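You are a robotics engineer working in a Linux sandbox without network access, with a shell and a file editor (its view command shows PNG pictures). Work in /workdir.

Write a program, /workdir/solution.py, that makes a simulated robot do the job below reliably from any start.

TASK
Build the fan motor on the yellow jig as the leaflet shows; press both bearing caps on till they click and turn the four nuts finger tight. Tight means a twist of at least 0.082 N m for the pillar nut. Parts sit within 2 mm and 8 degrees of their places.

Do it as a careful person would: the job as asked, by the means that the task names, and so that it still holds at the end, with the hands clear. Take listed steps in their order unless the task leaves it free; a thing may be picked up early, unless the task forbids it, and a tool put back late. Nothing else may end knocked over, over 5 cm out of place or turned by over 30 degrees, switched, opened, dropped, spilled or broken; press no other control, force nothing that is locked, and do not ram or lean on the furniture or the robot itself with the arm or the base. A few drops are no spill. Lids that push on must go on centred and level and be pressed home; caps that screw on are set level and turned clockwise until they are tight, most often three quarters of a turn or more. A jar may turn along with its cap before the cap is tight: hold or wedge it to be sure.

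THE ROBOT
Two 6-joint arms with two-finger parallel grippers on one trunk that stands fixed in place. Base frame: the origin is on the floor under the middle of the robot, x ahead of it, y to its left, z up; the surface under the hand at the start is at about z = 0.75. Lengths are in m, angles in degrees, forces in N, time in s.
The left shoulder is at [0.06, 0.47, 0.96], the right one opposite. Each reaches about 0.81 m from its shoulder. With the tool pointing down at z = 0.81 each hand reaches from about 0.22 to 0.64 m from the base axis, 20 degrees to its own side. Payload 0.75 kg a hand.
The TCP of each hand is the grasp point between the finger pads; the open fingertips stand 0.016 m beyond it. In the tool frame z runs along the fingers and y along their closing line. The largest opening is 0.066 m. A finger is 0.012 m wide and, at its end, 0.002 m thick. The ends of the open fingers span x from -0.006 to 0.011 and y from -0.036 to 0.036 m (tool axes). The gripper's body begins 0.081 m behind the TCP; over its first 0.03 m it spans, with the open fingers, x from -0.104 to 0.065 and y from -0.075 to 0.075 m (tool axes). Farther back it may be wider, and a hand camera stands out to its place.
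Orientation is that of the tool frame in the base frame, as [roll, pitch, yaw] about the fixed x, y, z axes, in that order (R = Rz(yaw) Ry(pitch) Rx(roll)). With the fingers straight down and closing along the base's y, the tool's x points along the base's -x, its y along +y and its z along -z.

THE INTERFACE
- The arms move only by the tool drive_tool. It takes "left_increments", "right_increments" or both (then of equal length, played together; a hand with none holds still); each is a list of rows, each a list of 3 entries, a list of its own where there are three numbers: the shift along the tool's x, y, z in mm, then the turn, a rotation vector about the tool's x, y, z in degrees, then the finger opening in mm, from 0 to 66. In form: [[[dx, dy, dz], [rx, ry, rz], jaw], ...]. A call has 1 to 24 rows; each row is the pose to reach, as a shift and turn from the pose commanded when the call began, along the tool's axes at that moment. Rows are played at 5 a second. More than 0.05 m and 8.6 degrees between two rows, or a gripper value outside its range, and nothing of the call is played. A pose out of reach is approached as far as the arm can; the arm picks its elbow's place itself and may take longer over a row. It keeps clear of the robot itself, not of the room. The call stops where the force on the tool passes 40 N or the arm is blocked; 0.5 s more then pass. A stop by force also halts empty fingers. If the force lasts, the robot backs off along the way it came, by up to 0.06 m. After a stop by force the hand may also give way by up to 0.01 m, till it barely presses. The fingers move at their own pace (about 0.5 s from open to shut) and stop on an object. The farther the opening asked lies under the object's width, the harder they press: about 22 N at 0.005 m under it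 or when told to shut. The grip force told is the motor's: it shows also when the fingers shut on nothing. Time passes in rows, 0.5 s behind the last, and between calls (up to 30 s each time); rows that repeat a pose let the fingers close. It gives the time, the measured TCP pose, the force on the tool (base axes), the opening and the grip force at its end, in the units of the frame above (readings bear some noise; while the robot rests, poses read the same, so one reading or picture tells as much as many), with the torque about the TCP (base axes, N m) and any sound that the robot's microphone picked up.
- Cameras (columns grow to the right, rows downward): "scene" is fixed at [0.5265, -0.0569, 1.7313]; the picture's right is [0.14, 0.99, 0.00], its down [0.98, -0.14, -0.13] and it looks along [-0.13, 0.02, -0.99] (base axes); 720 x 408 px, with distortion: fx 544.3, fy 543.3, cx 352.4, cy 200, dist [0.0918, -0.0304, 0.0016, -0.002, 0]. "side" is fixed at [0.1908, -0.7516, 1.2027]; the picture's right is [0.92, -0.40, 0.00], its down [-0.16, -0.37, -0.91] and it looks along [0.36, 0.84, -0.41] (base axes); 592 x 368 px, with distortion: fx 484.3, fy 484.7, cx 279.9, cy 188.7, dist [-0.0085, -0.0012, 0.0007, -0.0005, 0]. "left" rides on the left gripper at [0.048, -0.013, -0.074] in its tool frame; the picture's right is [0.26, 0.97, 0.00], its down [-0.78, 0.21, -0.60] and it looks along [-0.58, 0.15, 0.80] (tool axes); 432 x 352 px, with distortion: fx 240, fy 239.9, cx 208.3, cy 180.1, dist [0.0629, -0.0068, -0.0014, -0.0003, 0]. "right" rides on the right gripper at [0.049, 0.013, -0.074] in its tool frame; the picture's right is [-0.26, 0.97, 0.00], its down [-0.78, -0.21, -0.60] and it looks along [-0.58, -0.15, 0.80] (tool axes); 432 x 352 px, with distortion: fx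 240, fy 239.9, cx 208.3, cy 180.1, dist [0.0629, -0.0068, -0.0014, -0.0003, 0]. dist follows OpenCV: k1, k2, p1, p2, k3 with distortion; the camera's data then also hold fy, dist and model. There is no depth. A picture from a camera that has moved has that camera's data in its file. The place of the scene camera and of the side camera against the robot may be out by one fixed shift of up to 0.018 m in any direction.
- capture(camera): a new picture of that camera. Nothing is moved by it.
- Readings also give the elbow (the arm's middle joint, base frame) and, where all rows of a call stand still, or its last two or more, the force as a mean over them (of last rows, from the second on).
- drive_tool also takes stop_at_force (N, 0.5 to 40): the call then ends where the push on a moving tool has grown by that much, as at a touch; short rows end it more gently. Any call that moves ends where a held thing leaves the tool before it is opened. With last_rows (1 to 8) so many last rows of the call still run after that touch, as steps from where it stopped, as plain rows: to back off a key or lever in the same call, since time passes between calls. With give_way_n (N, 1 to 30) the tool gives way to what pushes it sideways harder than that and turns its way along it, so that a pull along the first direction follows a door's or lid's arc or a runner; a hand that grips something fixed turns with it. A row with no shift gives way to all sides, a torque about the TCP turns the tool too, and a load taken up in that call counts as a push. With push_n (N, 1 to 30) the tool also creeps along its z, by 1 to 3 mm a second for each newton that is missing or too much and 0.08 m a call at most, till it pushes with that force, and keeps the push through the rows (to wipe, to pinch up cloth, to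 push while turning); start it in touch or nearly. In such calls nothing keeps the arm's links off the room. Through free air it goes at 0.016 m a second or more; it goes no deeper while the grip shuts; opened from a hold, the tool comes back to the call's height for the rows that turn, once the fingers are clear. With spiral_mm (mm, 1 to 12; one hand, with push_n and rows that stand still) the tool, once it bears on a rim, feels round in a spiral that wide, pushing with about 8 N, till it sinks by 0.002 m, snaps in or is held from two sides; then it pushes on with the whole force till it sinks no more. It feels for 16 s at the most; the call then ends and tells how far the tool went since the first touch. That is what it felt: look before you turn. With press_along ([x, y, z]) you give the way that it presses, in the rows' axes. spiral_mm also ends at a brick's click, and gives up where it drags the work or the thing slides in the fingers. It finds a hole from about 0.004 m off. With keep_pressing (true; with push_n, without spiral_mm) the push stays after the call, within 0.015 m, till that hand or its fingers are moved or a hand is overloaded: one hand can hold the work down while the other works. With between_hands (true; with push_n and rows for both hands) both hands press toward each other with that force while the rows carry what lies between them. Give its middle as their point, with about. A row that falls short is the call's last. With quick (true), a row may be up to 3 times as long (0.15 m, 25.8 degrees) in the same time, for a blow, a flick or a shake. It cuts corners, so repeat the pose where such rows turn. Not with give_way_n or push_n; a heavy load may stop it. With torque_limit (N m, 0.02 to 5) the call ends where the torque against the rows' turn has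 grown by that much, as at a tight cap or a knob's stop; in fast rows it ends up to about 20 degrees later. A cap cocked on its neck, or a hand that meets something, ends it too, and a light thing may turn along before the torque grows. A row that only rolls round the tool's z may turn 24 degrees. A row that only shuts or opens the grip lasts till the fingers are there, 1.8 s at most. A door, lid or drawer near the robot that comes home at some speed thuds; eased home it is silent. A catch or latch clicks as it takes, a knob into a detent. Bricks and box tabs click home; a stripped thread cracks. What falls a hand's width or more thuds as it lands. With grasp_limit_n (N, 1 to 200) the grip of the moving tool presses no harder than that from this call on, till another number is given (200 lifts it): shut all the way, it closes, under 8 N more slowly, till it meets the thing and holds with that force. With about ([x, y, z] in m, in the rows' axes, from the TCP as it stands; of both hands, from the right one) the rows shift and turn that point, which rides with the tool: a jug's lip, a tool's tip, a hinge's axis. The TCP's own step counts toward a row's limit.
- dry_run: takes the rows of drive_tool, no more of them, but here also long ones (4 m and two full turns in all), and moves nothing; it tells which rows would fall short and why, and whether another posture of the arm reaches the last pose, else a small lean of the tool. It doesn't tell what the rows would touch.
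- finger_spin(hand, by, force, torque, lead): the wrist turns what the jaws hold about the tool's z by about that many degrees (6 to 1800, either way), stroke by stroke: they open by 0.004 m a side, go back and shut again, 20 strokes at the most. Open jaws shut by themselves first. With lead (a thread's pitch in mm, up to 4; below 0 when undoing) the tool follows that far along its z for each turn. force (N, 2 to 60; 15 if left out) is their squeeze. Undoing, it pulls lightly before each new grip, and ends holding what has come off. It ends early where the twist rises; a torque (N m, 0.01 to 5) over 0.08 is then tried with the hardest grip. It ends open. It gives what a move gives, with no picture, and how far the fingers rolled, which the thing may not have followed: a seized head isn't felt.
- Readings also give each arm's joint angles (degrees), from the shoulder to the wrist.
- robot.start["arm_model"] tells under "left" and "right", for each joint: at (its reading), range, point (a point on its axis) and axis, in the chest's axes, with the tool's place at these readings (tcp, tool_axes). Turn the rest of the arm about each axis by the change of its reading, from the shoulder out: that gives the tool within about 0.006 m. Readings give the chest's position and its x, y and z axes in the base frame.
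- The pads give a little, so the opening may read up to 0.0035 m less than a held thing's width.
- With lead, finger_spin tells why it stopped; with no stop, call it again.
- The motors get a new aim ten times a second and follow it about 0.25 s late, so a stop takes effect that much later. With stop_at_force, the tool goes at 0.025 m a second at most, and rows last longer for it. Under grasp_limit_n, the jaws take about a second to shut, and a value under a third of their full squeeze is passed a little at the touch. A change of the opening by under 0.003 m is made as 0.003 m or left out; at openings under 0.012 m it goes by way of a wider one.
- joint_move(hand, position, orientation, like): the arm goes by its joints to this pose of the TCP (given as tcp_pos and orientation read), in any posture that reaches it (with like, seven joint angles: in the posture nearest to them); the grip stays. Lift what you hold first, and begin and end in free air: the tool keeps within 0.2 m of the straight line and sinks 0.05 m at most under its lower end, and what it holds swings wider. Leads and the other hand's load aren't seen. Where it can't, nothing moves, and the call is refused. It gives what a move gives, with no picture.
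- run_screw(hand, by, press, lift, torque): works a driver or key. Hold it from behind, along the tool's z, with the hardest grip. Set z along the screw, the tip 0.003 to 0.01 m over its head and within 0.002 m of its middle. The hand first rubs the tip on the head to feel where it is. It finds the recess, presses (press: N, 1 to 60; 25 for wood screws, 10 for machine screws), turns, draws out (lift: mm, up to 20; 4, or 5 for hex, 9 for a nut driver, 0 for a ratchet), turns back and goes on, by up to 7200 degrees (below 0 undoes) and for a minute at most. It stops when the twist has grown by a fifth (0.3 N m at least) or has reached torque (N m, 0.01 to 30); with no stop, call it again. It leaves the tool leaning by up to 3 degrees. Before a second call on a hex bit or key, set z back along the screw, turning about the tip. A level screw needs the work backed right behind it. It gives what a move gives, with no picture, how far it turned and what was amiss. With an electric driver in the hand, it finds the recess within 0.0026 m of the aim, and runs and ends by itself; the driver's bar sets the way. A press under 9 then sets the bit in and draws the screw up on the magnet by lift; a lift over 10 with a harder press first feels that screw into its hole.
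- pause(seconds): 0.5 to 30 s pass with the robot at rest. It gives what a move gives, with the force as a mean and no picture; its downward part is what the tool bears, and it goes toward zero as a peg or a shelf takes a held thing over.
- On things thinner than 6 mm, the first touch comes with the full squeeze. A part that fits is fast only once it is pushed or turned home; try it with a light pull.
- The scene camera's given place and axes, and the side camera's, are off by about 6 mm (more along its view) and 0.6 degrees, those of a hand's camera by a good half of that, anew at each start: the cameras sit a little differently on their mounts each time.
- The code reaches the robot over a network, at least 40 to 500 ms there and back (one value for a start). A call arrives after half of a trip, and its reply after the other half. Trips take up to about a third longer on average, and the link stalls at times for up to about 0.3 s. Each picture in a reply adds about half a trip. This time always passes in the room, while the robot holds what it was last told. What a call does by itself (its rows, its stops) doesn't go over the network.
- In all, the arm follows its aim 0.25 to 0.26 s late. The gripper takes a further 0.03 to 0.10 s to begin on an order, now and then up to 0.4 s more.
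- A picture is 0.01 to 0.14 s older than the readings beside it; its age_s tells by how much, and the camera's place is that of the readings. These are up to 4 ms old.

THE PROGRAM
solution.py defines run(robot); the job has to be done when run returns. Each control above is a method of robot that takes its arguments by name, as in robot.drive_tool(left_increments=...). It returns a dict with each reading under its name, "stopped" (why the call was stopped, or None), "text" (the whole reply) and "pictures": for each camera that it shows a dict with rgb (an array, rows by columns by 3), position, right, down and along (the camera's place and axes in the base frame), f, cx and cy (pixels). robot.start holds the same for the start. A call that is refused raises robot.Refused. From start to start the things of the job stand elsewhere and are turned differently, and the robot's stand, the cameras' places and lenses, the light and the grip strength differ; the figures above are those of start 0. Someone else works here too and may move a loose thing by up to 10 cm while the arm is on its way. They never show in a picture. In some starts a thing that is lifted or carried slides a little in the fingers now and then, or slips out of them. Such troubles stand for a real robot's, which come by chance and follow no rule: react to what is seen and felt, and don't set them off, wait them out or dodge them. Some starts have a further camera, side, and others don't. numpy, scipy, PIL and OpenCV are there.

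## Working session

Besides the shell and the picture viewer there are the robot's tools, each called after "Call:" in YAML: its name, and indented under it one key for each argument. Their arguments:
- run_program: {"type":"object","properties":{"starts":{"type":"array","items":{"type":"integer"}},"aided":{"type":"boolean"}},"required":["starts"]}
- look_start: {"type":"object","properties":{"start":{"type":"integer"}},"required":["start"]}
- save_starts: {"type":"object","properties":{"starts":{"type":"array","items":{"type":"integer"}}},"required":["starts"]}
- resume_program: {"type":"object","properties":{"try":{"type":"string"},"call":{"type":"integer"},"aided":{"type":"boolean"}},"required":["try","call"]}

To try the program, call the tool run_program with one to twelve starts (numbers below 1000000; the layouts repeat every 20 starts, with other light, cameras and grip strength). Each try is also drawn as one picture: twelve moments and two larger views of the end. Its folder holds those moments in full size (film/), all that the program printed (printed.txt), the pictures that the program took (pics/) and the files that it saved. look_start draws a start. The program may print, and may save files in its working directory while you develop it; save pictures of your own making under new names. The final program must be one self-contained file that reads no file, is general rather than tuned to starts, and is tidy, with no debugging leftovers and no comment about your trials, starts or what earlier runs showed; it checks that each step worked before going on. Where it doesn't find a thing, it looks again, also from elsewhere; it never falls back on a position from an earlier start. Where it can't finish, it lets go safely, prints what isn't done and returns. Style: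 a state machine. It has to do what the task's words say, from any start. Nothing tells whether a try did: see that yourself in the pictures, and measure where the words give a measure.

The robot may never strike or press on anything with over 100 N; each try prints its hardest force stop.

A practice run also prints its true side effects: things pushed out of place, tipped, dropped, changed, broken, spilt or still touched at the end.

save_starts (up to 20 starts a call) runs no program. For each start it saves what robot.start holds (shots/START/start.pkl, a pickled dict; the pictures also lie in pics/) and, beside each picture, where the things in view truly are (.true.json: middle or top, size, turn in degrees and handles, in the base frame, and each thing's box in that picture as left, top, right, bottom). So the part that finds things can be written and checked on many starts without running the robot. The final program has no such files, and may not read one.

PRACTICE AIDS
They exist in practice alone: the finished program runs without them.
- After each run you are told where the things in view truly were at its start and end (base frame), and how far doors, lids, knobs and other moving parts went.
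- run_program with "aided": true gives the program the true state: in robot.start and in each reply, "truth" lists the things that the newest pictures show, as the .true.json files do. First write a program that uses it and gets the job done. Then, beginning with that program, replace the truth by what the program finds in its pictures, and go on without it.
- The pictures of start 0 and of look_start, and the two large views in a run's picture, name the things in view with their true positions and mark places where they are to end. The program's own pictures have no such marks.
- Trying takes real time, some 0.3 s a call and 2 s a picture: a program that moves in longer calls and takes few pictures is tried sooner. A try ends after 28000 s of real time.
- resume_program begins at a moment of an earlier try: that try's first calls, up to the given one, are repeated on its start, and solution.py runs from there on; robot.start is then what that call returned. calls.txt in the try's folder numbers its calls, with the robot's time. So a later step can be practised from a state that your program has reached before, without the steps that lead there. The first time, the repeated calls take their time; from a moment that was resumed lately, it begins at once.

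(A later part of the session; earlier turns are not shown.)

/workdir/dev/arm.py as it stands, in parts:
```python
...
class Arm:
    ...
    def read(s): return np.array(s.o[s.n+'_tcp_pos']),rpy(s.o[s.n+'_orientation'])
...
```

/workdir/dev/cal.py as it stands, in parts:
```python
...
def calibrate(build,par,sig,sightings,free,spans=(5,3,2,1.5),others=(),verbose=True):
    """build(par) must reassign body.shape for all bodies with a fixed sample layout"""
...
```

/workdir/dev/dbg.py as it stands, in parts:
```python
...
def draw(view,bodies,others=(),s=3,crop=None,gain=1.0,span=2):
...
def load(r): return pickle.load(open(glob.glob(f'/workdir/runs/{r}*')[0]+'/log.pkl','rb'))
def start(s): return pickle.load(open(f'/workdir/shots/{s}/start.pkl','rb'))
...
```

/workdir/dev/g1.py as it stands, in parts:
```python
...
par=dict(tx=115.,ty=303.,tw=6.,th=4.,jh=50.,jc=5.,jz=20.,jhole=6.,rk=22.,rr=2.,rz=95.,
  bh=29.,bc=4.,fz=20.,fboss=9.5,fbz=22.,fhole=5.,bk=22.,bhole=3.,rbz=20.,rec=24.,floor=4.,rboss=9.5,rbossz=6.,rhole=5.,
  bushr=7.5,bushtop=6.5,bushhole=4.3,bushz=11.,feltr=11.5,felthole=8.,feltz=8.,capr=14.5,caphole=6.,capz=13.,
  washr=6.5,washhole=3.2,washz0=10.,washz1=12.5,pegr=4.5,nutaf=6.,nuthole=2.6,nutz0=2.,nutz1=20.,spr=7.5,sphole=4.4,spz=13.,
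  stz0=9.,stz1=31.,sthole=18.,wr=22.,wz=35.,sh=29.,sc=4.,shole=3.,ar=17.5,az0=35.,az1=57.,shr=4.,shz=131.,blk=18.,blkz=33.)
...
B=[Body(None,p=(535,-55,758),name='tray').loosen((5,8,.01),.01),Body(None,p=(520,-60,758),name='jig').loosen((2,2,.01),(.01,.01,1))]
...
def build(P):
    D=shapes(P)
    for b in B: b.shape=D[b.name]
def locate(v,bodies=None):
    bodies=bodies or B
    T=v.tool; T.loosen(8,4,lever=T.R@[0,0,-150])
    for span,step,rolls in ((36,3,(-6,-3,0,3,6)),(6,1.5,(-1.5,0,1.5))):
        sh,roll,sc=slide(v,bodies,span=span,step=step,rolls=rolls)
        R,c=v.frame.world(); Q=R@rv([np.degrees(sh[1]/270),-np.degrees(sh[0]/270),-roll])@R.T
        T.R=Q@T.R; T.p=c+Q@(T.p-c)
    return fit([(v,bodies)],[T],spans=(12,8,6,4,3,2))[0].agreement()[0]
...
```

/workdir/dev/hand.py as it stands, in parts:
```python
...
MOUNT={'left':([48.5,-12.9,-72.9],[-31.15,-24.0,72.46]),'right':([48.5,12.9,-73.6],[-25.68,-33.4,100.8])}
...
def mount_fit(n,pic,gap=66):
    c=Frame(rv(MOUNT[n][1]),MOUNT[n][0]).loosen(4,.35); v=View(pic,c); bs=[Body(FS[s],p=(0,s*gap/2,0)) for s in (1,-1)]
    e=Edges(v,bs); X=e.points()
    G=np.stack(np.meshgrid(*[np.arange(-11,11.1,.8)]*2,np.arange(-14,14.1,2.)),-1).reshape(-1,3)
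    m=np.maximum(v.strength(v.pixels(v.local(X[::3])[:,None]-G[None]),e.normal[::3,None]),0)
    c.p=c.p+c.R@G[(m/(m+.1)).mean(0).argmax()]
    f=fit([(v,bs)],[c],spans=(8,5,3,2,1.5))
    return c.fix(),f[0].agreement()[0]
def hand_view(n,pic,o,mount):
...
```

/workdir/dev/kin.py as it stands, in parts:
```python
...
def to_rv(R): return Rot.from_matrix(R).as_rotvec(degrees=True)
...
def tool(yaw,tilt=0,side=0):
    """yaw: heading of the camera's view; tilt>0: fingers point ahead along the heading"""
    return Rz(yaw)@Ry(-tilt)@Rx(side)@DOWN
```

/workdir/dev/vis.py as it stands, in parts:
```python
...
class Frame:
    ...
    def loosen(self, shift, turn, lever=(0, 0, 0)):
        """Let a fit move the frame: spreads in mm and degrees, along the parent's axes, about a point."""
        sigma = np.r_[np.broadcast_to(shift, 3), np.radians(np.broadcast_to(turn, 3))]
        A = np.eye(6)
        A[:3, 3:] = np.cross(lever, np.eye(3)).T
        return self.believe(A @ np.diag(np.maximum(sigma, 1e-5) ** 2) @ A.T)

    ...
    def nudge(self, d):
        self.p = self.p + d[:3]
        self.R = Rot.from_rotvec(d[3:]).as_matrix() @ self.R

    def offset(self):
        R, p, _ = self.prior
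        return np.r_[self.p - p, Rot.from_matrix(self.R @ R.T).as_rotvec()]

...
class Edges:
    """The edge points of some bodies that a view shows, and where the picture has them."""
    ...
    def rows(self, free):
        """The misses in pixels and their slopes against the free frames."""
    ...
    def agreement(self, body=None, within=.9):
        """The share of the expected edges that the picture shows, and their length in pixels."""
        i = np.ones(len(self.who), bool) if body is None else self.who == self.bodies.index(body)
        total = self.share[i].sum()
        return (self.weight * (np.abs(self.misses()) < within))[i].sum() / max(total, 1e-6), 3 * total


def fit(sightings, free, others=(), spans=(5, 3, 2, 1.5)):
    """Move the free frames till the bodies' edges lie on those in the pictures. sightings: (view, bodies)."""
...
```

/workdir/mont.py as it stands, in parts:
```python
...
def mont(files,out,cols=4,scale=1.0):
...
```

```bash
cd /workdir && cat dev/dbg.py dev/cal.py dev/g1.py mont.py
```

```text
from vis import *
import pickle,sys,glob
sys.path.insert(0,'/workdir')
from mont import mont
np.set_printoptions(precision=2,suppress=True,linewidth=200)
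def draw(view,bodies,others=(),s=3,crop=None,gain=1.0,span=2):
    im=cv2.resize(np.clip(view.rgb[...,::-1]*float(gain),0,255).astype(np.uint8),None,fx=s,fy=s,interpolation=cv2.INTER_CUBIC)
    if bodies:
      e=Edges(view,bodies,others).seek(span); r=e.misses()
      for uv,w,m in zip(e.uv,e.weight/np.maximum(e.share,1e-6),r):
        c=(0,255,0) if w>.3 and abs(m)<.7 else ((0,255,255) if w>.3 else (255,0,255))
        cv2.circle(im,tuple(np.round((uv+.5)*s-.5).astype(int)),0 if s<3 else 1,c,-1)
    if crop is not None:
        x,y,w,h=[int(v*s) for v in crop]; x=max(0,min(x,im.shape[1]-w)); y=max(0,min(y,im.shape[0]-h)); im=im[y:y+h,x:x+w]
    return im
def camframe(pic):
    R=np.c_[pic['right'],pic['down'],pic['along']]; u,_,v=np.linalg.svd(R)
    return Frame(u@v,np.array(pic['position'])*1000)
def load(r): return pickle.load(open(glob.glob(f'/workdir/runs/{r}*')[0]+'/log.pkl','rb'))
def start(s): return pickle.load(open(f'/workdir/shots/{s}/start.pkl','rb'))
def toolframe(o,n): return Frame(rpy(o[n+'_orientation']),np.array(o[n+'_tcp_pos'])*1000)
from dbg import *
def calibrate(build,par,sig,sightings,free,spans=(5,3,2,1.5),others=(),verbose=True):
    """build(par) must reassign body.shape for all bodies with a fixed sample layout"""
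    keys=list(sig); p0={k:par[k] for k in keys}; nf=6*len(free); n=nf+len(keys)
    for span in spans:
        build(par)
        found=[Edges(v,b,others).seek(span) for v,b in sightings]
        def refresh():
            for e in found:
                eye=e.view.frame.world()[1]; P=[]
                for b in e.bodies:
                    R,p=b.world(); P.append(b.shape.edges((eye-p)@R)[0])
                e.P=np.concatenate(P)[e.index]
        base=[e.misses() for e in found]; D=[np.zeros((len(b),len(keys))) for b in base]
        for j,k in enumerate(keys):
            build({**par,k:par[k]+.02}); refresh()
            for e,b,d in zip(found,base,D): d[:,j]=(e.misses()-b)/.02
        build(par); refresh()
        for scale in (span*.6,span*.4,span*.3):
            H=np.zeros((n,n)); g=np.zeros(n)
            for e,d in zip(found,D):
                ch=set(map(id,e.view.frame.chain()))|{id(f) for b in e.bodies for f in b.chain()}
                js=[j for j,f in enumerate(free) if id(f) in ch]
                r,J=e.rows([free[j] for j in js]); J=np.c_[J,d]
                ix=np.r_[np.array([6*j+a for j in js for a in range(6)],int),np.arange(nf,n)]
                w=e.weight/(1+(r/scale)**2)**2/max(scale,.8)**2
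                H[np.ix_(ix,ix)]+=J.T@(J*w[:,None]); g[ix]+=J.T@(w*r)
            for j,f in enumerate(free):
                k=slice(6*j,6*j+6); H[k,k]+=f.prior[2]; g[k]+=f.prior[2]@f.offset()
            for j,k in enumerate(keys):
                H[nf+j,nf+j]+=1/sig[k]**2; g[nf+j]+=(par[k]-p0[k])/sig[k]**2
            C=np.linalg.inv(H); st=-C@g
            for j,f in enumerate(free): f.nudge(st[6*j:6*j+6])
            for j,k in enumerate(keys): par[k]+=st[nf+j]
            build(par); refresh()
    if verbose:
        print(', '.join('%s=%.2f(%.2f)'%(k,par[k],np.sqrt(C[nf+j,nf+j])) for j,k in enumerate(keys)))
        print('agree',np.array([e.agreement()[0] for e in found]))
    return found
from cal import *
from hand import *
import vis
CNT={}
def _count(self,length):
    self.k=getattr(self,'k',0)+1
    return CNT.setdefault((self.tag,self.k),max(2,int(round(length/self.step))))
def S(tag,step):
    s=Shape(step); s.tag=tag; s._count=lambda l:_count(s,l); return s
par=dict(tx=115.,ty=303.,tw=6.,th=4.,jh=50.,jc=5.,jz=20.,jhole=6.,rk=22.,rr=2.,rz=95.,
  bh=29.,bc=4.,fz=20.,fboss=9.5,fbz=22.,fhole=5.,bk=22.,bhole=3.,rbz=20.,rec=24.,floor=4.,rboss=9.5,rbossz=6.,rhole=5.,
  bushr=7.5,bushtop=6.5,bushhole=4.3,bushz=11.,feltr=11.5,felthole=8.,feltz=8.,capr=14.5,caphole=6.,capz=13.,
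  washr=6.5,washhole=3.2,washz0=10.,washz1=12.5,pegr=4.5,nutaf=6.,nuthole=2.6,nutz0=2.,nutz1=20.,spr=7.5,sphole=4.4,spz=13.,
  stz0=9.,stz1=31.,sthole=18.,wr=22.,wz=35.,sh=29.,sc=4.,shole=3.,ar=17.5,az0=35.,az1=57.,shr=4.,shz=131.,blk=18.,blkz=33.)
def shapes(P):
    D={}
    s=D['tray']=S('tray',8)
    for hx,hy,z in ((P['tx'],P['ty'],P['th']),(P['tx'],P['ty'],0),(P['tx']+P['tw'],P['ty']+P['tw'],P['th'])):
        c=[(hx,hy,z),(-hx,hy,z),(-hx,-hy,z),(hx,-hy,z)]
        for k in range(4): s.line(c[k],c[k-1])
    hx,hy=P['tx']+.2,P['ty']+.2
    for a in (1,-1):
        s.hull([(x*a,y,z) for x in (hx,hx+P['tw']-.4) for y in (-hy,hy) for z in (-8,P['th']-.2)])
        s.hull([(x,y*a,z) for y in (hy,hy+P['tw']-.4) for x in (-hx,hx) for z in (-8,P['th']-.2)])
    s=D['jig']=S('jig',3).block(P['jh'],P['jc'],0,P['jz']).ring(P['jhole'],P['jz'])
    for at in corners(P['rk']): s.wall(P['rr'],P['jz'],P['rz'],at).slab(P['rr'],P['jz'],P['rz'],at=at); s.step=1.5; s.ring(P['rr'],P['rz'],at); s.step=3
    s=D['front']=S('front',2).block(P['bh'],P['bc'],0,P['fz']).ring(P['fboss'],P['fbz']).ring(P['fhole'],P['fz'])
    for at in corners(P['bk']): s.ring(P['bhole'],P['fz'],at)
    s=D['rear']=S('rear',2).block(P['bh'],P['bc'],0,P['rbz'],hole=P['rec']).ring(P['rec'],P['rbz']).ring(P['rhole'],P['floor']).ring(P['rec'],P['floor']).ring(P['rboss'],P['rbossz'])
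    for at in corners(P['bk']): s.ring(P['bhole'],P['rbz'],at)
    D['bush']=S('bush',1.5).ring(P['bushtop'],P['bushz']).ring(P['bushhole'],P['bushz']).wall(P['bushr'],3,8).ring(P['bushtop'],0).slab(P['bushtop'],0,P['bushz']).slab(P['bushr'],2.5,8.5)
    D['felt']=S('felt',1.5).tube(P['feltr'],0,P['feltz'],P['felthole']).ring(P['felthole'],0)
    D['cap']=S('cap',1.5).tube(P['capr'],0,P['capz'],P['caphole'])
    D['spacer']=S('spacer',1.5).tube(P['spr'],0,P['spz'],P['sphole'])
    D['washer']=S('washer',1.5).tube(P['washr'],P['washz0'],P['washz1'],P['washhole']).wall(P['pegr'],0,P['washz0']).ring(P['pegr'],0).slab(P['pegr'],0,P['washz0'])
    s=D['nut']=S('nut',1.5).ring(P['nuthole'],P['nutz1']); c=[Rz(60*k)@[P['nutaf']/np.cos(np.pi/6),0,0] for k in range(6)]
    for k in range(6):
        s.line(c[k]+P['nutz1']*UP,c[k-1]+P['nutz1']*UP).line(c[k]+P['nutz0']*UP,c[k-1]+P['nutz0']*UP).line(c[k]+P['nutz0']*UP,c[k]+P['nutz1']*UP)
    s.hull([a*.98+z*UP for a in c for z in (P['nutz0']+.1,P['nutz1']-.1)])
    s=D['stator']=S('stator',2).block(P['sh'],P['sc'],P['stz0'],P['stz1']).ring(P['wr'],P['wz']).slab(P['wr'],P['stz1'],P['wz']+1,hole=P['sthole'])
    for at in corners(P['bk']): s.ring(P['shole'],P['stz1'],at)
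    s=D['arm']=S('arm',2).tube(P['ar'],P['az0'],P['az1']).wall(P['shr'],P['az1'],P['shz']).ring(P['shr'],P['shz']).slab(P['shr'],P['az1'],P['shz']).block(P['blk'],1.01,0,P['blkz'])
    return D
B=[Body(None,p=(535,-55,758),name='tray').loosen((5,8,.01),.01),Body(None,p=(520,-60,758),name='jig').loosen((2,2,.01),(.01,.01,1))]
for n,x,y in [('front',475,-195),('rear',475,75),('stator',585,75),('arm',595,165),('spacer',595,215),('bush',455,155),('bush',455,-275),('felt',455,208),('felt',455,-328),('cap',515,175),('cap',515,-295)]+[(n,x,-175-48*k) for n,x in (('washer',570),('nut',620)) for k in range(4)]:
    B.append(Body(None,p=(x,y,758),name=n))
def build(P):
    D=shapes(P)
    for b in B: b.shape=D[b.name]
def locate(v,bodies=None):
    bodies=bodies or B
    T=v.tool; T.loosen(8,4,lever=T.R@[0,0,-150])
    for span,step,rolls in ((36,3,(-6,-3,0,3,6)),(6,1.5,(-1.5,0,1.5))):
        sh,roll,sc=slide(v,bodies,span=span,step=step,rolls=rolls)
        R,c=v.frame.world(); Q=R@rv([np.degrees(sh[1]/270),-np.degrees(sh[0]/270),-roll])@R.T
        T.R=Q@T.R; T.p=c+Q@(T.p-c)
    return fit([(v,bodies)],[T],spans=(12,8,6,4,3,2))[0].agreement()[0]
if __name__=='__main__':
    build(par)
    M={n:mount_fit(n,start(2)['pictures'][n])[0] for n in MOUNT}
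    V=[hand_view(e['arm'],e['pic'],e['o'],M[e['arm']]) for e in load('003')+load('002x' if 0 else '004_start2')[:0] if e['kind']=='pic' and e['tag']!='leaf']
    print([round(locate(v),2) for v in V])
    for v in V: print(v.n,v.tool.offset()[:3],np.degrees(v.tool.offset()[3:]))
    pickle.dump([(v.tool.R,v.tool.p) for v in V],open('poses.pkl','wb'))
    mont([draw(v,B,s=1) for v in V],'/workdir/v/a.png',5)
import sys,cv2,numpy as np,glob,os
def mont(files,out,cols=4,scale=1.0):
    ims=[]
    for f in files:
        i=cv2.imread(f) if isinstance(f,str) else f
        if scale!=1: i=cv2.resize(i,None,fx=scale,fy=scale,interpolation=cv2.INTER_CUBIC)
        if isinstance(f,str): cv2.putText(i,os.path.basename(f)[:-4],(3,14),0,0.5,(0,255,255),1)
        ims.append(i)
    h=max(i.shape[0] for i in ims); w=max(i.shape[1] for i in ims)
    rows=(len(ims)+cols-1)//cols
    M=np.zeros((rows*h,cols*w,3),np.uint8)
    for k,i in enumerate(ims): M[k//cols*h:k//cols*h+i.shape[0],k%cols*w:k%cols*w+i.shape[1]]=i
    cv2.imwrite(out,M)
if __name__=='__main__':
    mont(sys.argv[3:],'v/a.png',int(sys.argv[1]),float(sys.argv[2]))
```

```bash
cd /workdir && python mont.py 2 1.3 start0/pics/000_scene.png start0/pics/000_side.png start0/pics/000_left.png start0/pics/000_right.png && cat shots/2/*scene*.true.json | head -c 3500; ls shots/2 runs/003_start2 runs/003_start2/pics
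```

```text
runs/003_start2:
calls.txt
film
film.png
log.pkl
pics
printed.txt
solution.py

runs/003_start2/pics:
000_left.json
000_left.png
000_right.json
000_right.png
000_scene.json
000_scene.png
000_side.json
000_side.png
008_right.json
008_right.png
013_right.json
013_right.png
018_right.json
018_right.png
023_right.json
023_right.png
028_right.json
028_right.png
033_right.json
033_right.png
039_right.json
039_right.png
044_right.json
044_right.png
049_right.json
049_right.png
054_right.json
054_right.png
059_right.json
059_right.png
064_right.json
064_right.png
068_right.json
068_right.png
073_right.json
073_right.png
078_right.json
078_right.png
082_right.json
082_right.png
084_right.json
084_right.png
086_right.json
086_right.png
089_right.json
089_right.png
097_left.json
097_left.png
099_left.json
099_left.png
106_left.json
106_left.png
111_left.json
111_left.png
116_left.json
116_left.png
120_left.json
120_left.png
125_left.json
125_left.png
130_left.json
130_left.png

shots/2:
pics
start.pklcat: 'shots/2/*scene*.true.json': No such file or directory
```

View /workdir/v/a.png

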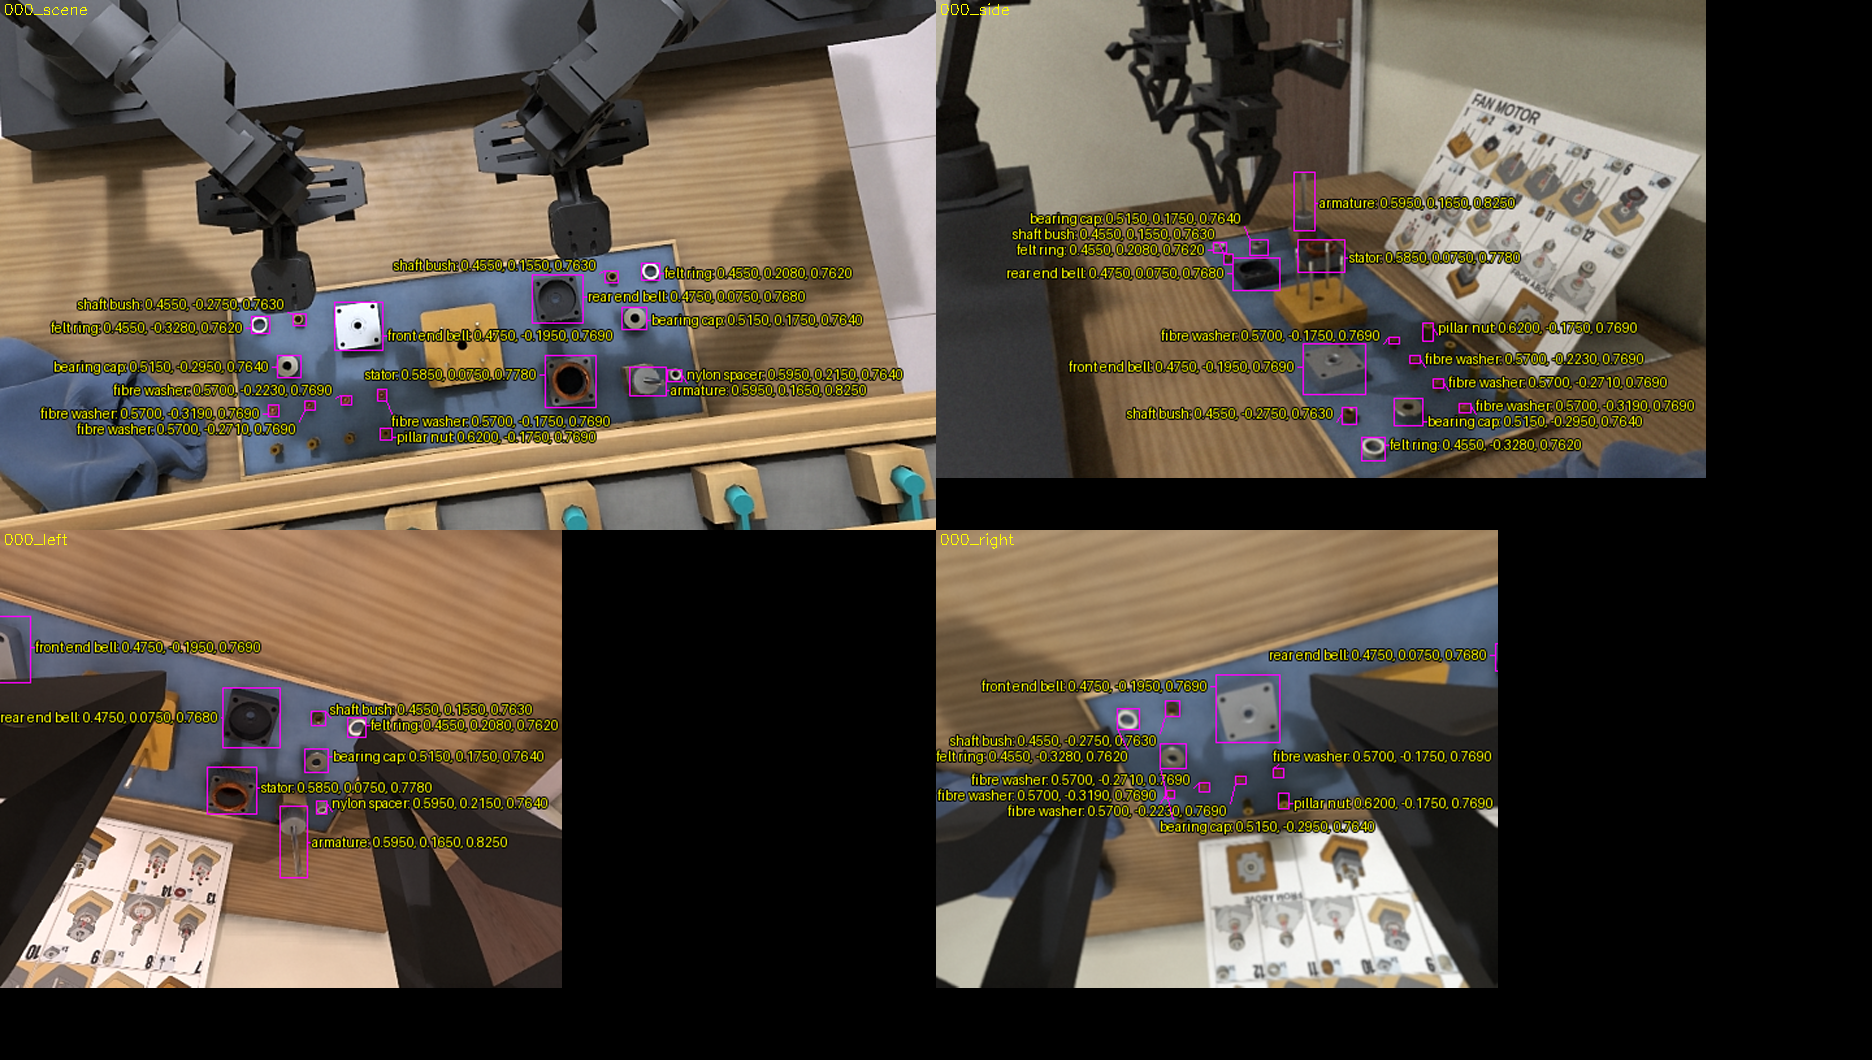

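```bash
cd /workdir/dev && cat > g2.py <<'EOF'
from g1 import *
build(par)
M={n:mount_fit(n,start(2)['pictures'][n])[0] for n in MOUNT}
V=[hand_view(e['arm'],e['pic'],e['o'],M[e['arm']]) for e in load('003') if e['kind']=='pic' and e['tag']!='leaf']
for v,(R,p) in zip(V,pickle.load(open('poses.pkl','rb'))):
    v.tool.loosen(10,5); v.tool.R,v.tool.p=R,p
bad=[4,5,7,9,11,13,18]
G=[v for i,v in enumerate(V) if i not in bad]
sig={k:1.0 for k in par}
sig.update(tx=5,ty=8,jh=3,jz=3,rz=5,jc=3,bc=2,sc=2,az0=4,az1=4,blk=4,blkz=4,stz0=3,stz1=3,wz=3,wr=3,rec=3,floor=3,rbossz=3,rboss=2,fboss=2,washz0=2,washz1=2,th=2,tw=2)
free=[v.tool for v in G]+B[:2]
calibrate(build,par,sig,[(v,B) for v in G],free,spans=(8,6,4,3,2))
print(B[0].p,B[1].p,to_rv(B[1].R))
for i in bad:
    v=V[i]; v.tool.R,v.tool.p=[a.copy() for a in v.read]; print(i,locate(v))
for v in V: print(v.n,v.tool.p-v.read[1],to_rv(v.tool.R@v.read[0].T))
pickle.dump((par,[(b.R,b.p) for b in B],[(v.tool.R,v.tool.p) for v in V]),open('g2.pkl','wb'))
mont([draw(v,B,s=1) for v in V],'/workdir/v/a.png',5)
EOF
time python g2.py
```

```text
tx=114.01(0.08), ty=307.25(0.10), tw=-0.01(0.05), th=3.67(0.06), jh=50.40(0.05), jc=6.46(0.23), jz=22.99(0.09), jhole=6.36(0.11), rk=22.65(0.03), rr=2.28(0.03), rz=93.66(0.17), bh=28.98(0.03), bc=5.51(0.17), fz=20.28(0.13), fboss=8.56(0.06), fbz=22.13(0.26), fhole=4.79(0.07), bk=22.42(0.03), bhole=2.89(0.03), rbz=19.52(0.06), rec=25.13(0.03), floor=4.06(0.12), rboss=8.42(0.08), rbossz=4.59(0.16), rhole=3.94(0.13), bushr=7.22(0.10), bushtop=6.62(0.05), bushhole=3.97(0.07), bushz=10.46(0.10), feltr=11.40(0.05), felthole=7.86(0.07), feltz=7.19(0.20), capr=14.61(0.03), caphole=5.69(0.05), capz=12.78(0.09), washr=6.67(0.03), washhole=2.47(0.06), washz0=10.75(0.11), washz1=11.68(0.09), pegr=4.84(0.05),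 nutaf=5.99(0.03), nuthole=2.31(0.07), nutz0=1.67(0.12), nutz1=19.48(0.09), spr=7.40(0.11), sphole=5.86(0.38), spz=13.17(0.14), stz0=10.13(0.09), stz1=29.70(0.08), sthole=18.00(1.00), wr=23.68(0.28), wz=38.55(0.18), sh=29.01(0.06), sc=4.99(0.33), shole=2.79(0.09), ar=17.49(0.08), az0=34.34(0.10), az1=56.02(0.11), shr=3.67(0.05), shz=131.31(0.39), blk=17.64(0.05), blkz=30.92(0.11)
agree [0.76 0.75 0.69 0.75 0.8  0.79 0.82 0.85 0.83 0.79 0.73 0.74 0.77 0.75]
[535.09 -57.2  758.  ] [520.85 -60.17 758.  ] [0.   0.   0.13]
4 0.667651872839397
5 0.6952003909091068
7 0.42031308937088135
9 0.3622731233500619
11 0.3764713437952509
13 0.34376714676161757
18 0.39933211468733043
right [ 5.42 -4.16  0.64] [-1.96 -0.06 -2.29]
right [ 3.6  -2.17 -2.52] [-1.99  0.84 -1.63]
right [ 0.94 -1.12 -3.99] [-1.68  1.56 -0.99]
right [ 3.53 -0.34 -4.36] [-1.08  1.09 -1.02]
right [ 7.72 -0.02  6.56] [ 0.23 -2.15 -1.71]
right [-3.64  4.73 -0.59] [-0.33  2.8   1.38]
right [ 3.27 -2.92 -0.43] [-2.65  1.   -1.54]
right [ 7.14 -0.12  4.  ] [-1.76 -1.85 -1.74]
right [ 2.59 -1.84  0.11] [-2.23  1.51 -1.29]
right [ 2.24 -3.4   4.8 ] [ 1.78 -3.01 -0.23]
right [ 2.54 -1.92 -0.13] [-2.32  1.56 -1.45]
right [ 5.11 -1.22  1.29] [-0.74 -4.49 -1.29]
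right [ 2.84 -1.46 -0.7 ] [-1.87  1.38 -1.66]
right [6.09 0.34 4.49] [ 0.53 -5.52  0.27]
right [ 3.77 -1.04 -0.92] [-1.44  1.11 -1.83]
left [ 0.61 -6.29 -0.75] [-0.69 -2.27 -4.58]
left [ -5.99 -10.65   1.7 ] [ 1.57 -0.51 -5.28]
left [-1.24 -8.79  3.41] [ 1.25 -1.74 -4.86]
left [ -3.78 -10.15   0.17] [ 2.69  0.66 -4.09]
left [ -7.56 -10.44   0.84] [ 2.15  0.47 -5.24]
left [-12.45  -5.89  -2.73] [ 3.36  0.89 -4.36]
real	0m8.223s
user	0m9.123s
sys	0m0.135s
```

View /workdir/v/a.png

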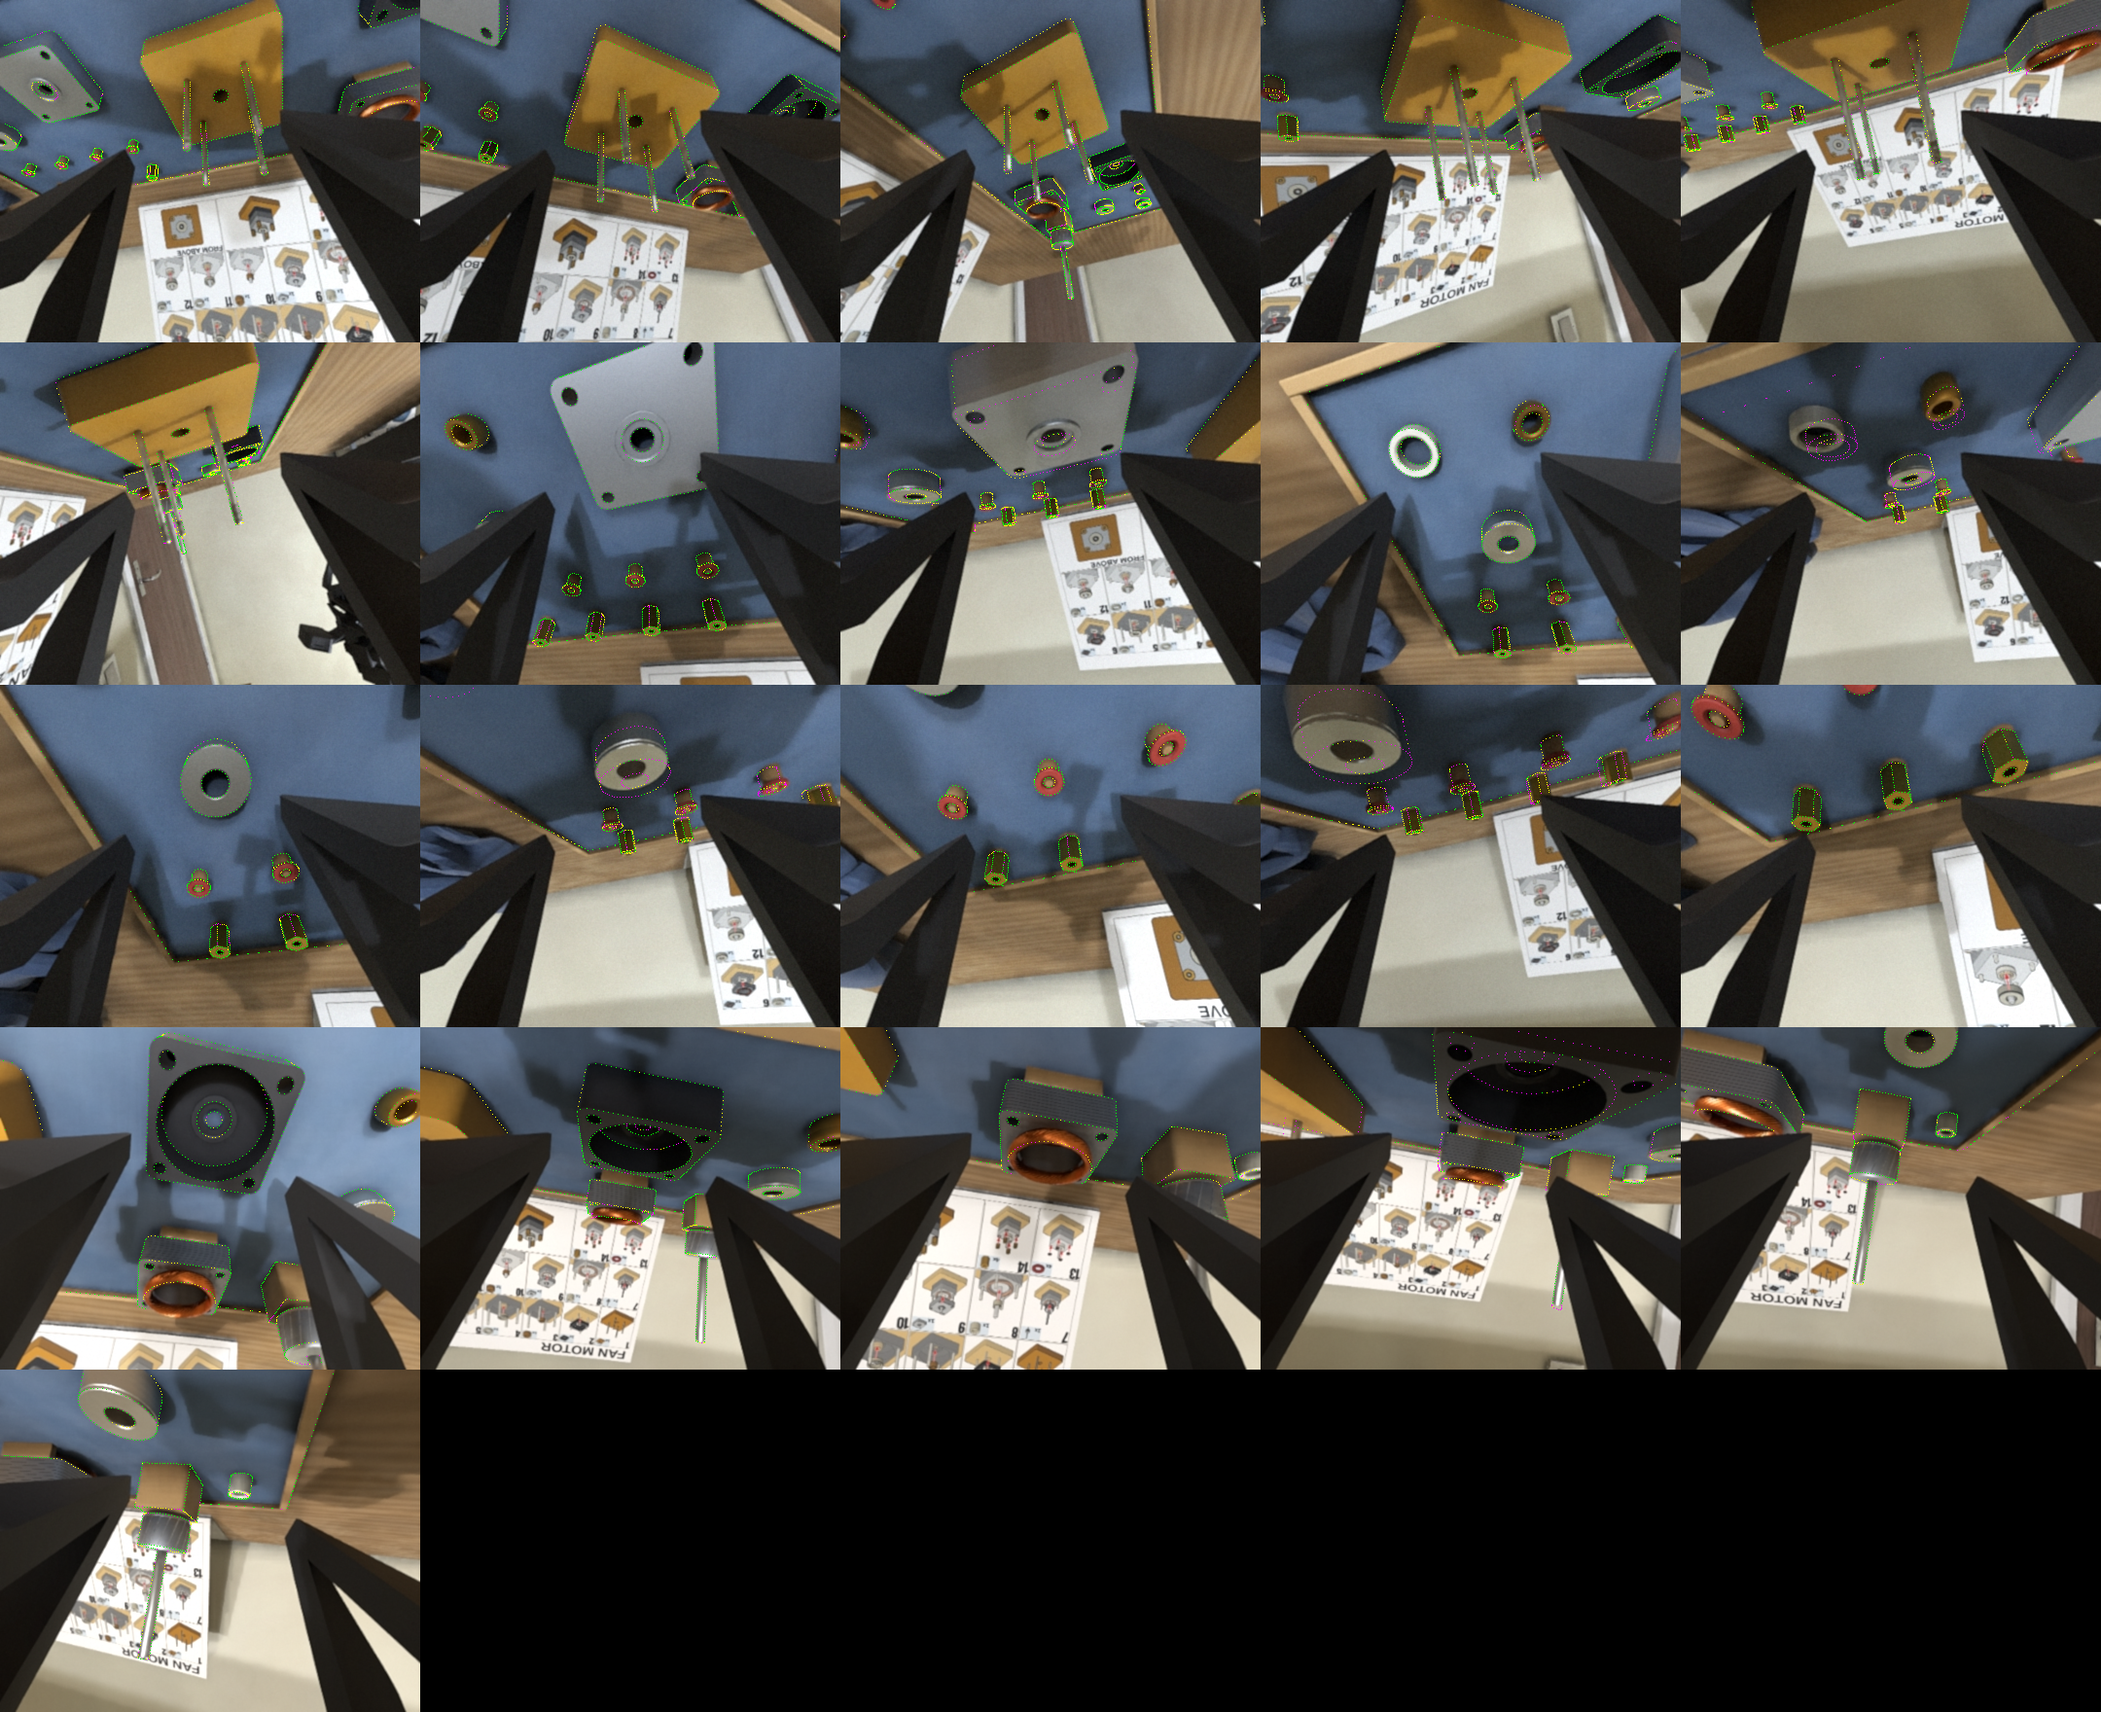

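```bash
cd /workdir/dev && cat >> vis.py <<'EOF'


BINS = 8


def nearest_edges(view):
    """For each direction of an edge's normal and each pixel: the nearest pixel with such an edge."""
    if not hasattr(view, 'nearest'):
        xx, yy, xy = (view.gx ** 2).sum(2), (view.gy ** 2).sum(2), (view.gx * view.gy).sum(2)
        angle = .5 * np.arctan2(2 * xy, xx - yy)
        size = np.sqrt(np.hypot(xx - yy, 2 * xy)) * 4000
        ridge = cv2.Canny((size * np.cos(angle)).astype(np.int16), (size * np.sin(angle)).astype(np.int16),
                          110, 200, L2gradient=True) > 0
        view.nearest = np.zeros((BINS, *angle.shape, 2), np.int16)
        for k in range(BINS):
            on = ridge & (np.abs(np.cos(angle - k * np.pi / BINS)) > np.cos(.85 * np.pi / BINS))
            on[0, 0] = True
            label = cv2.distanceTransformWithLabels((~on).astype(np.uint8), cv2.DIST_L2, 3,
                                                    labelType=cv2.DIST_LABEL_PIXEL)[1]
            view.nearest[k] = np.argwhere(on)[:, ::-1][label - 1]
    return view.nearest


def search(sightings, frame, others=(), tries=150, spread=1.):
    """Try many poses of a frame within its prior, draw each toward the pictures' edges and keep the best."""
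    rng = np.random.default_rng(0)
    sets = []
    for view, bodies in sightings:
        e = Edges(view, bodies, others)
        if len(e.uv) < 4:
            continue
        i = np.unique(np.searchsorted(np.cumsum(e.share), np.linspace(0, e.share.sum() * .999, 320)))
        normal, slopes = e.normal, []
        for axis in np.eye(2):
            e.normal = np.tile(axis, (len(normal), 1))
            slopes.append(e.rows([frame])[1][i])
        bins = np.round(np.arctan2(*normal[i].T[::-1]) / np.pi * BINS).astype(int) % BINS
        sets.append((view, e.uv[i], np.stack(slopes, 1), normal[i], bins, e.share.sum() / len(i)))
    if not sets:
        return
    info, now = frame.prior[2], frame.offset()
    D = rng.standard_normal((tries, 6)) @ np.linalg.cholesky(np.linalg.inv(info)).T * spread - now
    D[0] = 0
    for scale in (14, 10, 7, 5, 4, 3, 2.5, 2, 1.5, 1.5):
        H, g = np.tile(info, (len(D), 1, 1)), (D + now) @ info
        score = -.5 * (g * (D + now)).sum(1)
        for view, uv, J, normal, bins, share in sets:
            at = uv + (D @ J.reshape(-1, 6).T).reshape(len(D), -1, 2)
            x, y = np.moveaxis(np.clip(np.round(at), 0, view.size - 1).astype(int), 2, 0)
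            miss = at - nearest_edges(view)[bins, y, x]
            near = 1 / (1 + (miss ** 2).sum(2) / scale ** 2) ** 2
            Jn = (J * normal[..., None]).sum(1)
            w = near * share / scale ** 2
            H += (w @ (Jn[:, :, None] * Jn[:, None]).reshape(-1, 36)).reshape(-1, 6, 6)
            g += (w * (miss * normal).sum(2)) @ Jn
            score += near.sum(1) * share
        D -= np.linalg.solve(H, g[..., None])[..., 0]
        if scale <= 4:
            D = D[np.argsort(-score)[:len(D) // 2 + 1]]
    frame.nudge(D[0])
EOF
python - <<'EOF'
import re
s=open('g1.py').read()
a=s.index('    for span,step,rolls in'); b=s.index("if __name__")
s=s[:a]+"""    search([(v,bodies)],T)
    return fit([(v,bodies)],[T],spans=(4,3,2))[0].agreement()[0]
"""+s[b:]
s=s.replace("for hx,hy,z in ((P['tx'],P['ty'],P['th']),(P['tx'],P['ty'],0),(P['tx']+P['tw'],P['ty']+P['tw'],P['th'])):","for hx,hy,z in ((P['tx'],P['ty'],P['th']),(P['tx'],P['ty'],0)):")
open('g1.py','w').write(s)
EOF
cat > g3.py <<'EOF'
from g1 import *
import time
p,bs,ts=pickle.load(open('g2.pkl','rb')); par.update(p); par['tw']=6
for b,(R,q) in zip(B,bs): b.R,b.p=R,q
build(par)
M={n:mount_fit(n,start(2)['pictures'][n])[0] for n in MOUNT}
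V=[hand_view(e['arm'],e['pic'],e['o'],M[e['arm']]) for e in load('003') if e['kind']=='pic' and e['tag']!='leaf']
t=time.time()
for v in V:
    a=locate(v); print(v.n,round(a,2),v.tool.p-v.read[1],to_rv(v.tool.R@v.read[0].T))
print(time.time()-t)
sig={k:1.0 for k in par if k!='tw'}
free=[v.tool for v in V]+B[:2]
calibrate(build,par,sig,[(v,B) for v in V],free,spans=(4,3,2,1.5))
print(B[0].p,B[1].p,to_rv(B[1].R))
pickle.dump((par,[(b.R,b.p) for b in B],[(v.tool.R,v.tool.p) for v in V]),open('g3.pkl','wb'))
mont([draw(V[i],B,s=2,crop=(0,0,432,240),gain=1.3) for i in (3,5,7,9,11,13,14,15,17,18)],'/workdir/v/a.png',2)
EOF
time python g3.py
```

```text
right 0.77 [ 5.47 -4.17  0.65] [-1.96 -0.04 -2.29]
right 0.74 [ 3.61 -2.2  -2.56] [-1.98  0.84 -1.62]
right 0.7 [ 1.01 -0.92 -3.8 ] [-1.79  1.59 -0.99]
right 0.75 [ 3.52 -0.33 -4.33] [-1.09  1.1  -1.03]
right 0.63 [ 7.75 -0.09  6.53] [ 0.29 -2.16 -1.71]
right 0.68 [-3.62  4.6  -0.53] [-0.34  2.79  1.44]
right 0.79 [ 3.26 -2.93 -0.44] [-2.62  0.98 -1.54]
right 0.36 [11.04 -1.34  4.29] [-0.15 -1.33  0.48]
right 0.78 [ 2.6  -1.83  0.09] [-2.24  1.51 -1.3 ]
right 0.71 [11.64  1.05  5.74] [-0.12 -1.94 -1.32]
right 0.55 [ 3.18 -2.15 -0.24] [-1.8   3.17 -1.4 ]
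right 0.45 [10.89 -1.49  5.8 ] [ 0.29 -0.92 -1.69]
right 0.37 [ 3.17 -3.91 -4.01] [ 1.55 -0.97 -0.71]
right 0.39 [12.63  3.05  7.73] [-0.5  -0.94 -1.29]
right 0.83 [ 3.75 -1.03 -0.93] [-1.44  1.07 -1.85]
left 0.78 [ 0.61 -6.3  -0.76] [-0.67 -2.28 -4.57]
left 0.74 [ -6.   -10.62   1.75] [ 1.52 -0.49 -5.3 ]
left 0.73 [-1.21 -8.73  3.4 ] [ 1.21 -1.73 -4.88]
left 0.7 [ -7.7  -10.39   0.12] [ 2.8   0.32 -4.75]
left 0.45 [-6.48 -8.46 -0.35] [ 0.77 -0.06 -5.31]
left 0.66 [-11.99  -6.16  -2.14] [ 3.5   1.24 -4.35]
2.0713422298431396
tx=114.17(0.08), ty=307.53(0.10), th=3.72(0.05), jh=50.40(0.04), jc=6.88(0.20), jz=23.37(0.07), jhole=6.35(0.10), rk=22.62(0.03), rr=2.27(0.02), rz=93.96(0.15), bh=29.04(0.03), bc=5.43(0.13), fz=19.97(0.08), fboss=8.56(0.06), fbz=21.71(0.16), fhole=4.82(0.07), bk=22.47(0.03), bhole=2.92(0.03), rbz=19.50(0.06), rec=25.18(0.03), floor=3.94(0.10), rboss=8.44(0.08), rbossz=4.56(0.12), rhole=3.89(0.13), bushr=7.24(0.11), bushtop=6.63(0.04), bushhole=3.95(0.07), bushz=10.29(0.09), feltr=11.43(0.04), felthole=7.79(0.07), feltz=7.11(0.10), capr=14.74(0.03), caphole=5.74(0.04), capz=12.60(0.06), washr=6.48(0.03), washhole=2.52(0.09), washz0=10.42(0.08), washz1=12.22(0.07), pegr=4.71(0.04), nutaf=5.87(0.03), nuthole=2.41(0.08), nutz0=1.75(0.10), nutz1=19.53(0.08), spr=7.44(0.10), sphole=6.82(0.28), spz=13.33(0.14), stz0=10.10(0.08), stz1=29.75(0.08), sthole=18.00(1.00), wr=21.32(0.23), wz=37.82(0.15), sh=29.04(0.06), sc=5.02(0.33), shole=2.78(0.09), ar=17.52(0.08), az0=34.35(0.11), az1=56.08(0.12), shr=3.67(0.05), shz=131.39(0.49), blk=17.66(0.05), blkz=30.93(0.11)
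agree [0.77 0.75 0.69 0.76 0.71 0.69 0.79 0.44 0.79 0.76 0.61 0.51 0.69 0.71 0.82 0.81 0.75 0.81 0.69 0.78 0.76]
[535.26 -57.   758.  ] [520.54 -60.19 758.  ] [0.   0.   0.09]
real	0m10.743s
user	0m13.582s
sys	0m0.244s
```

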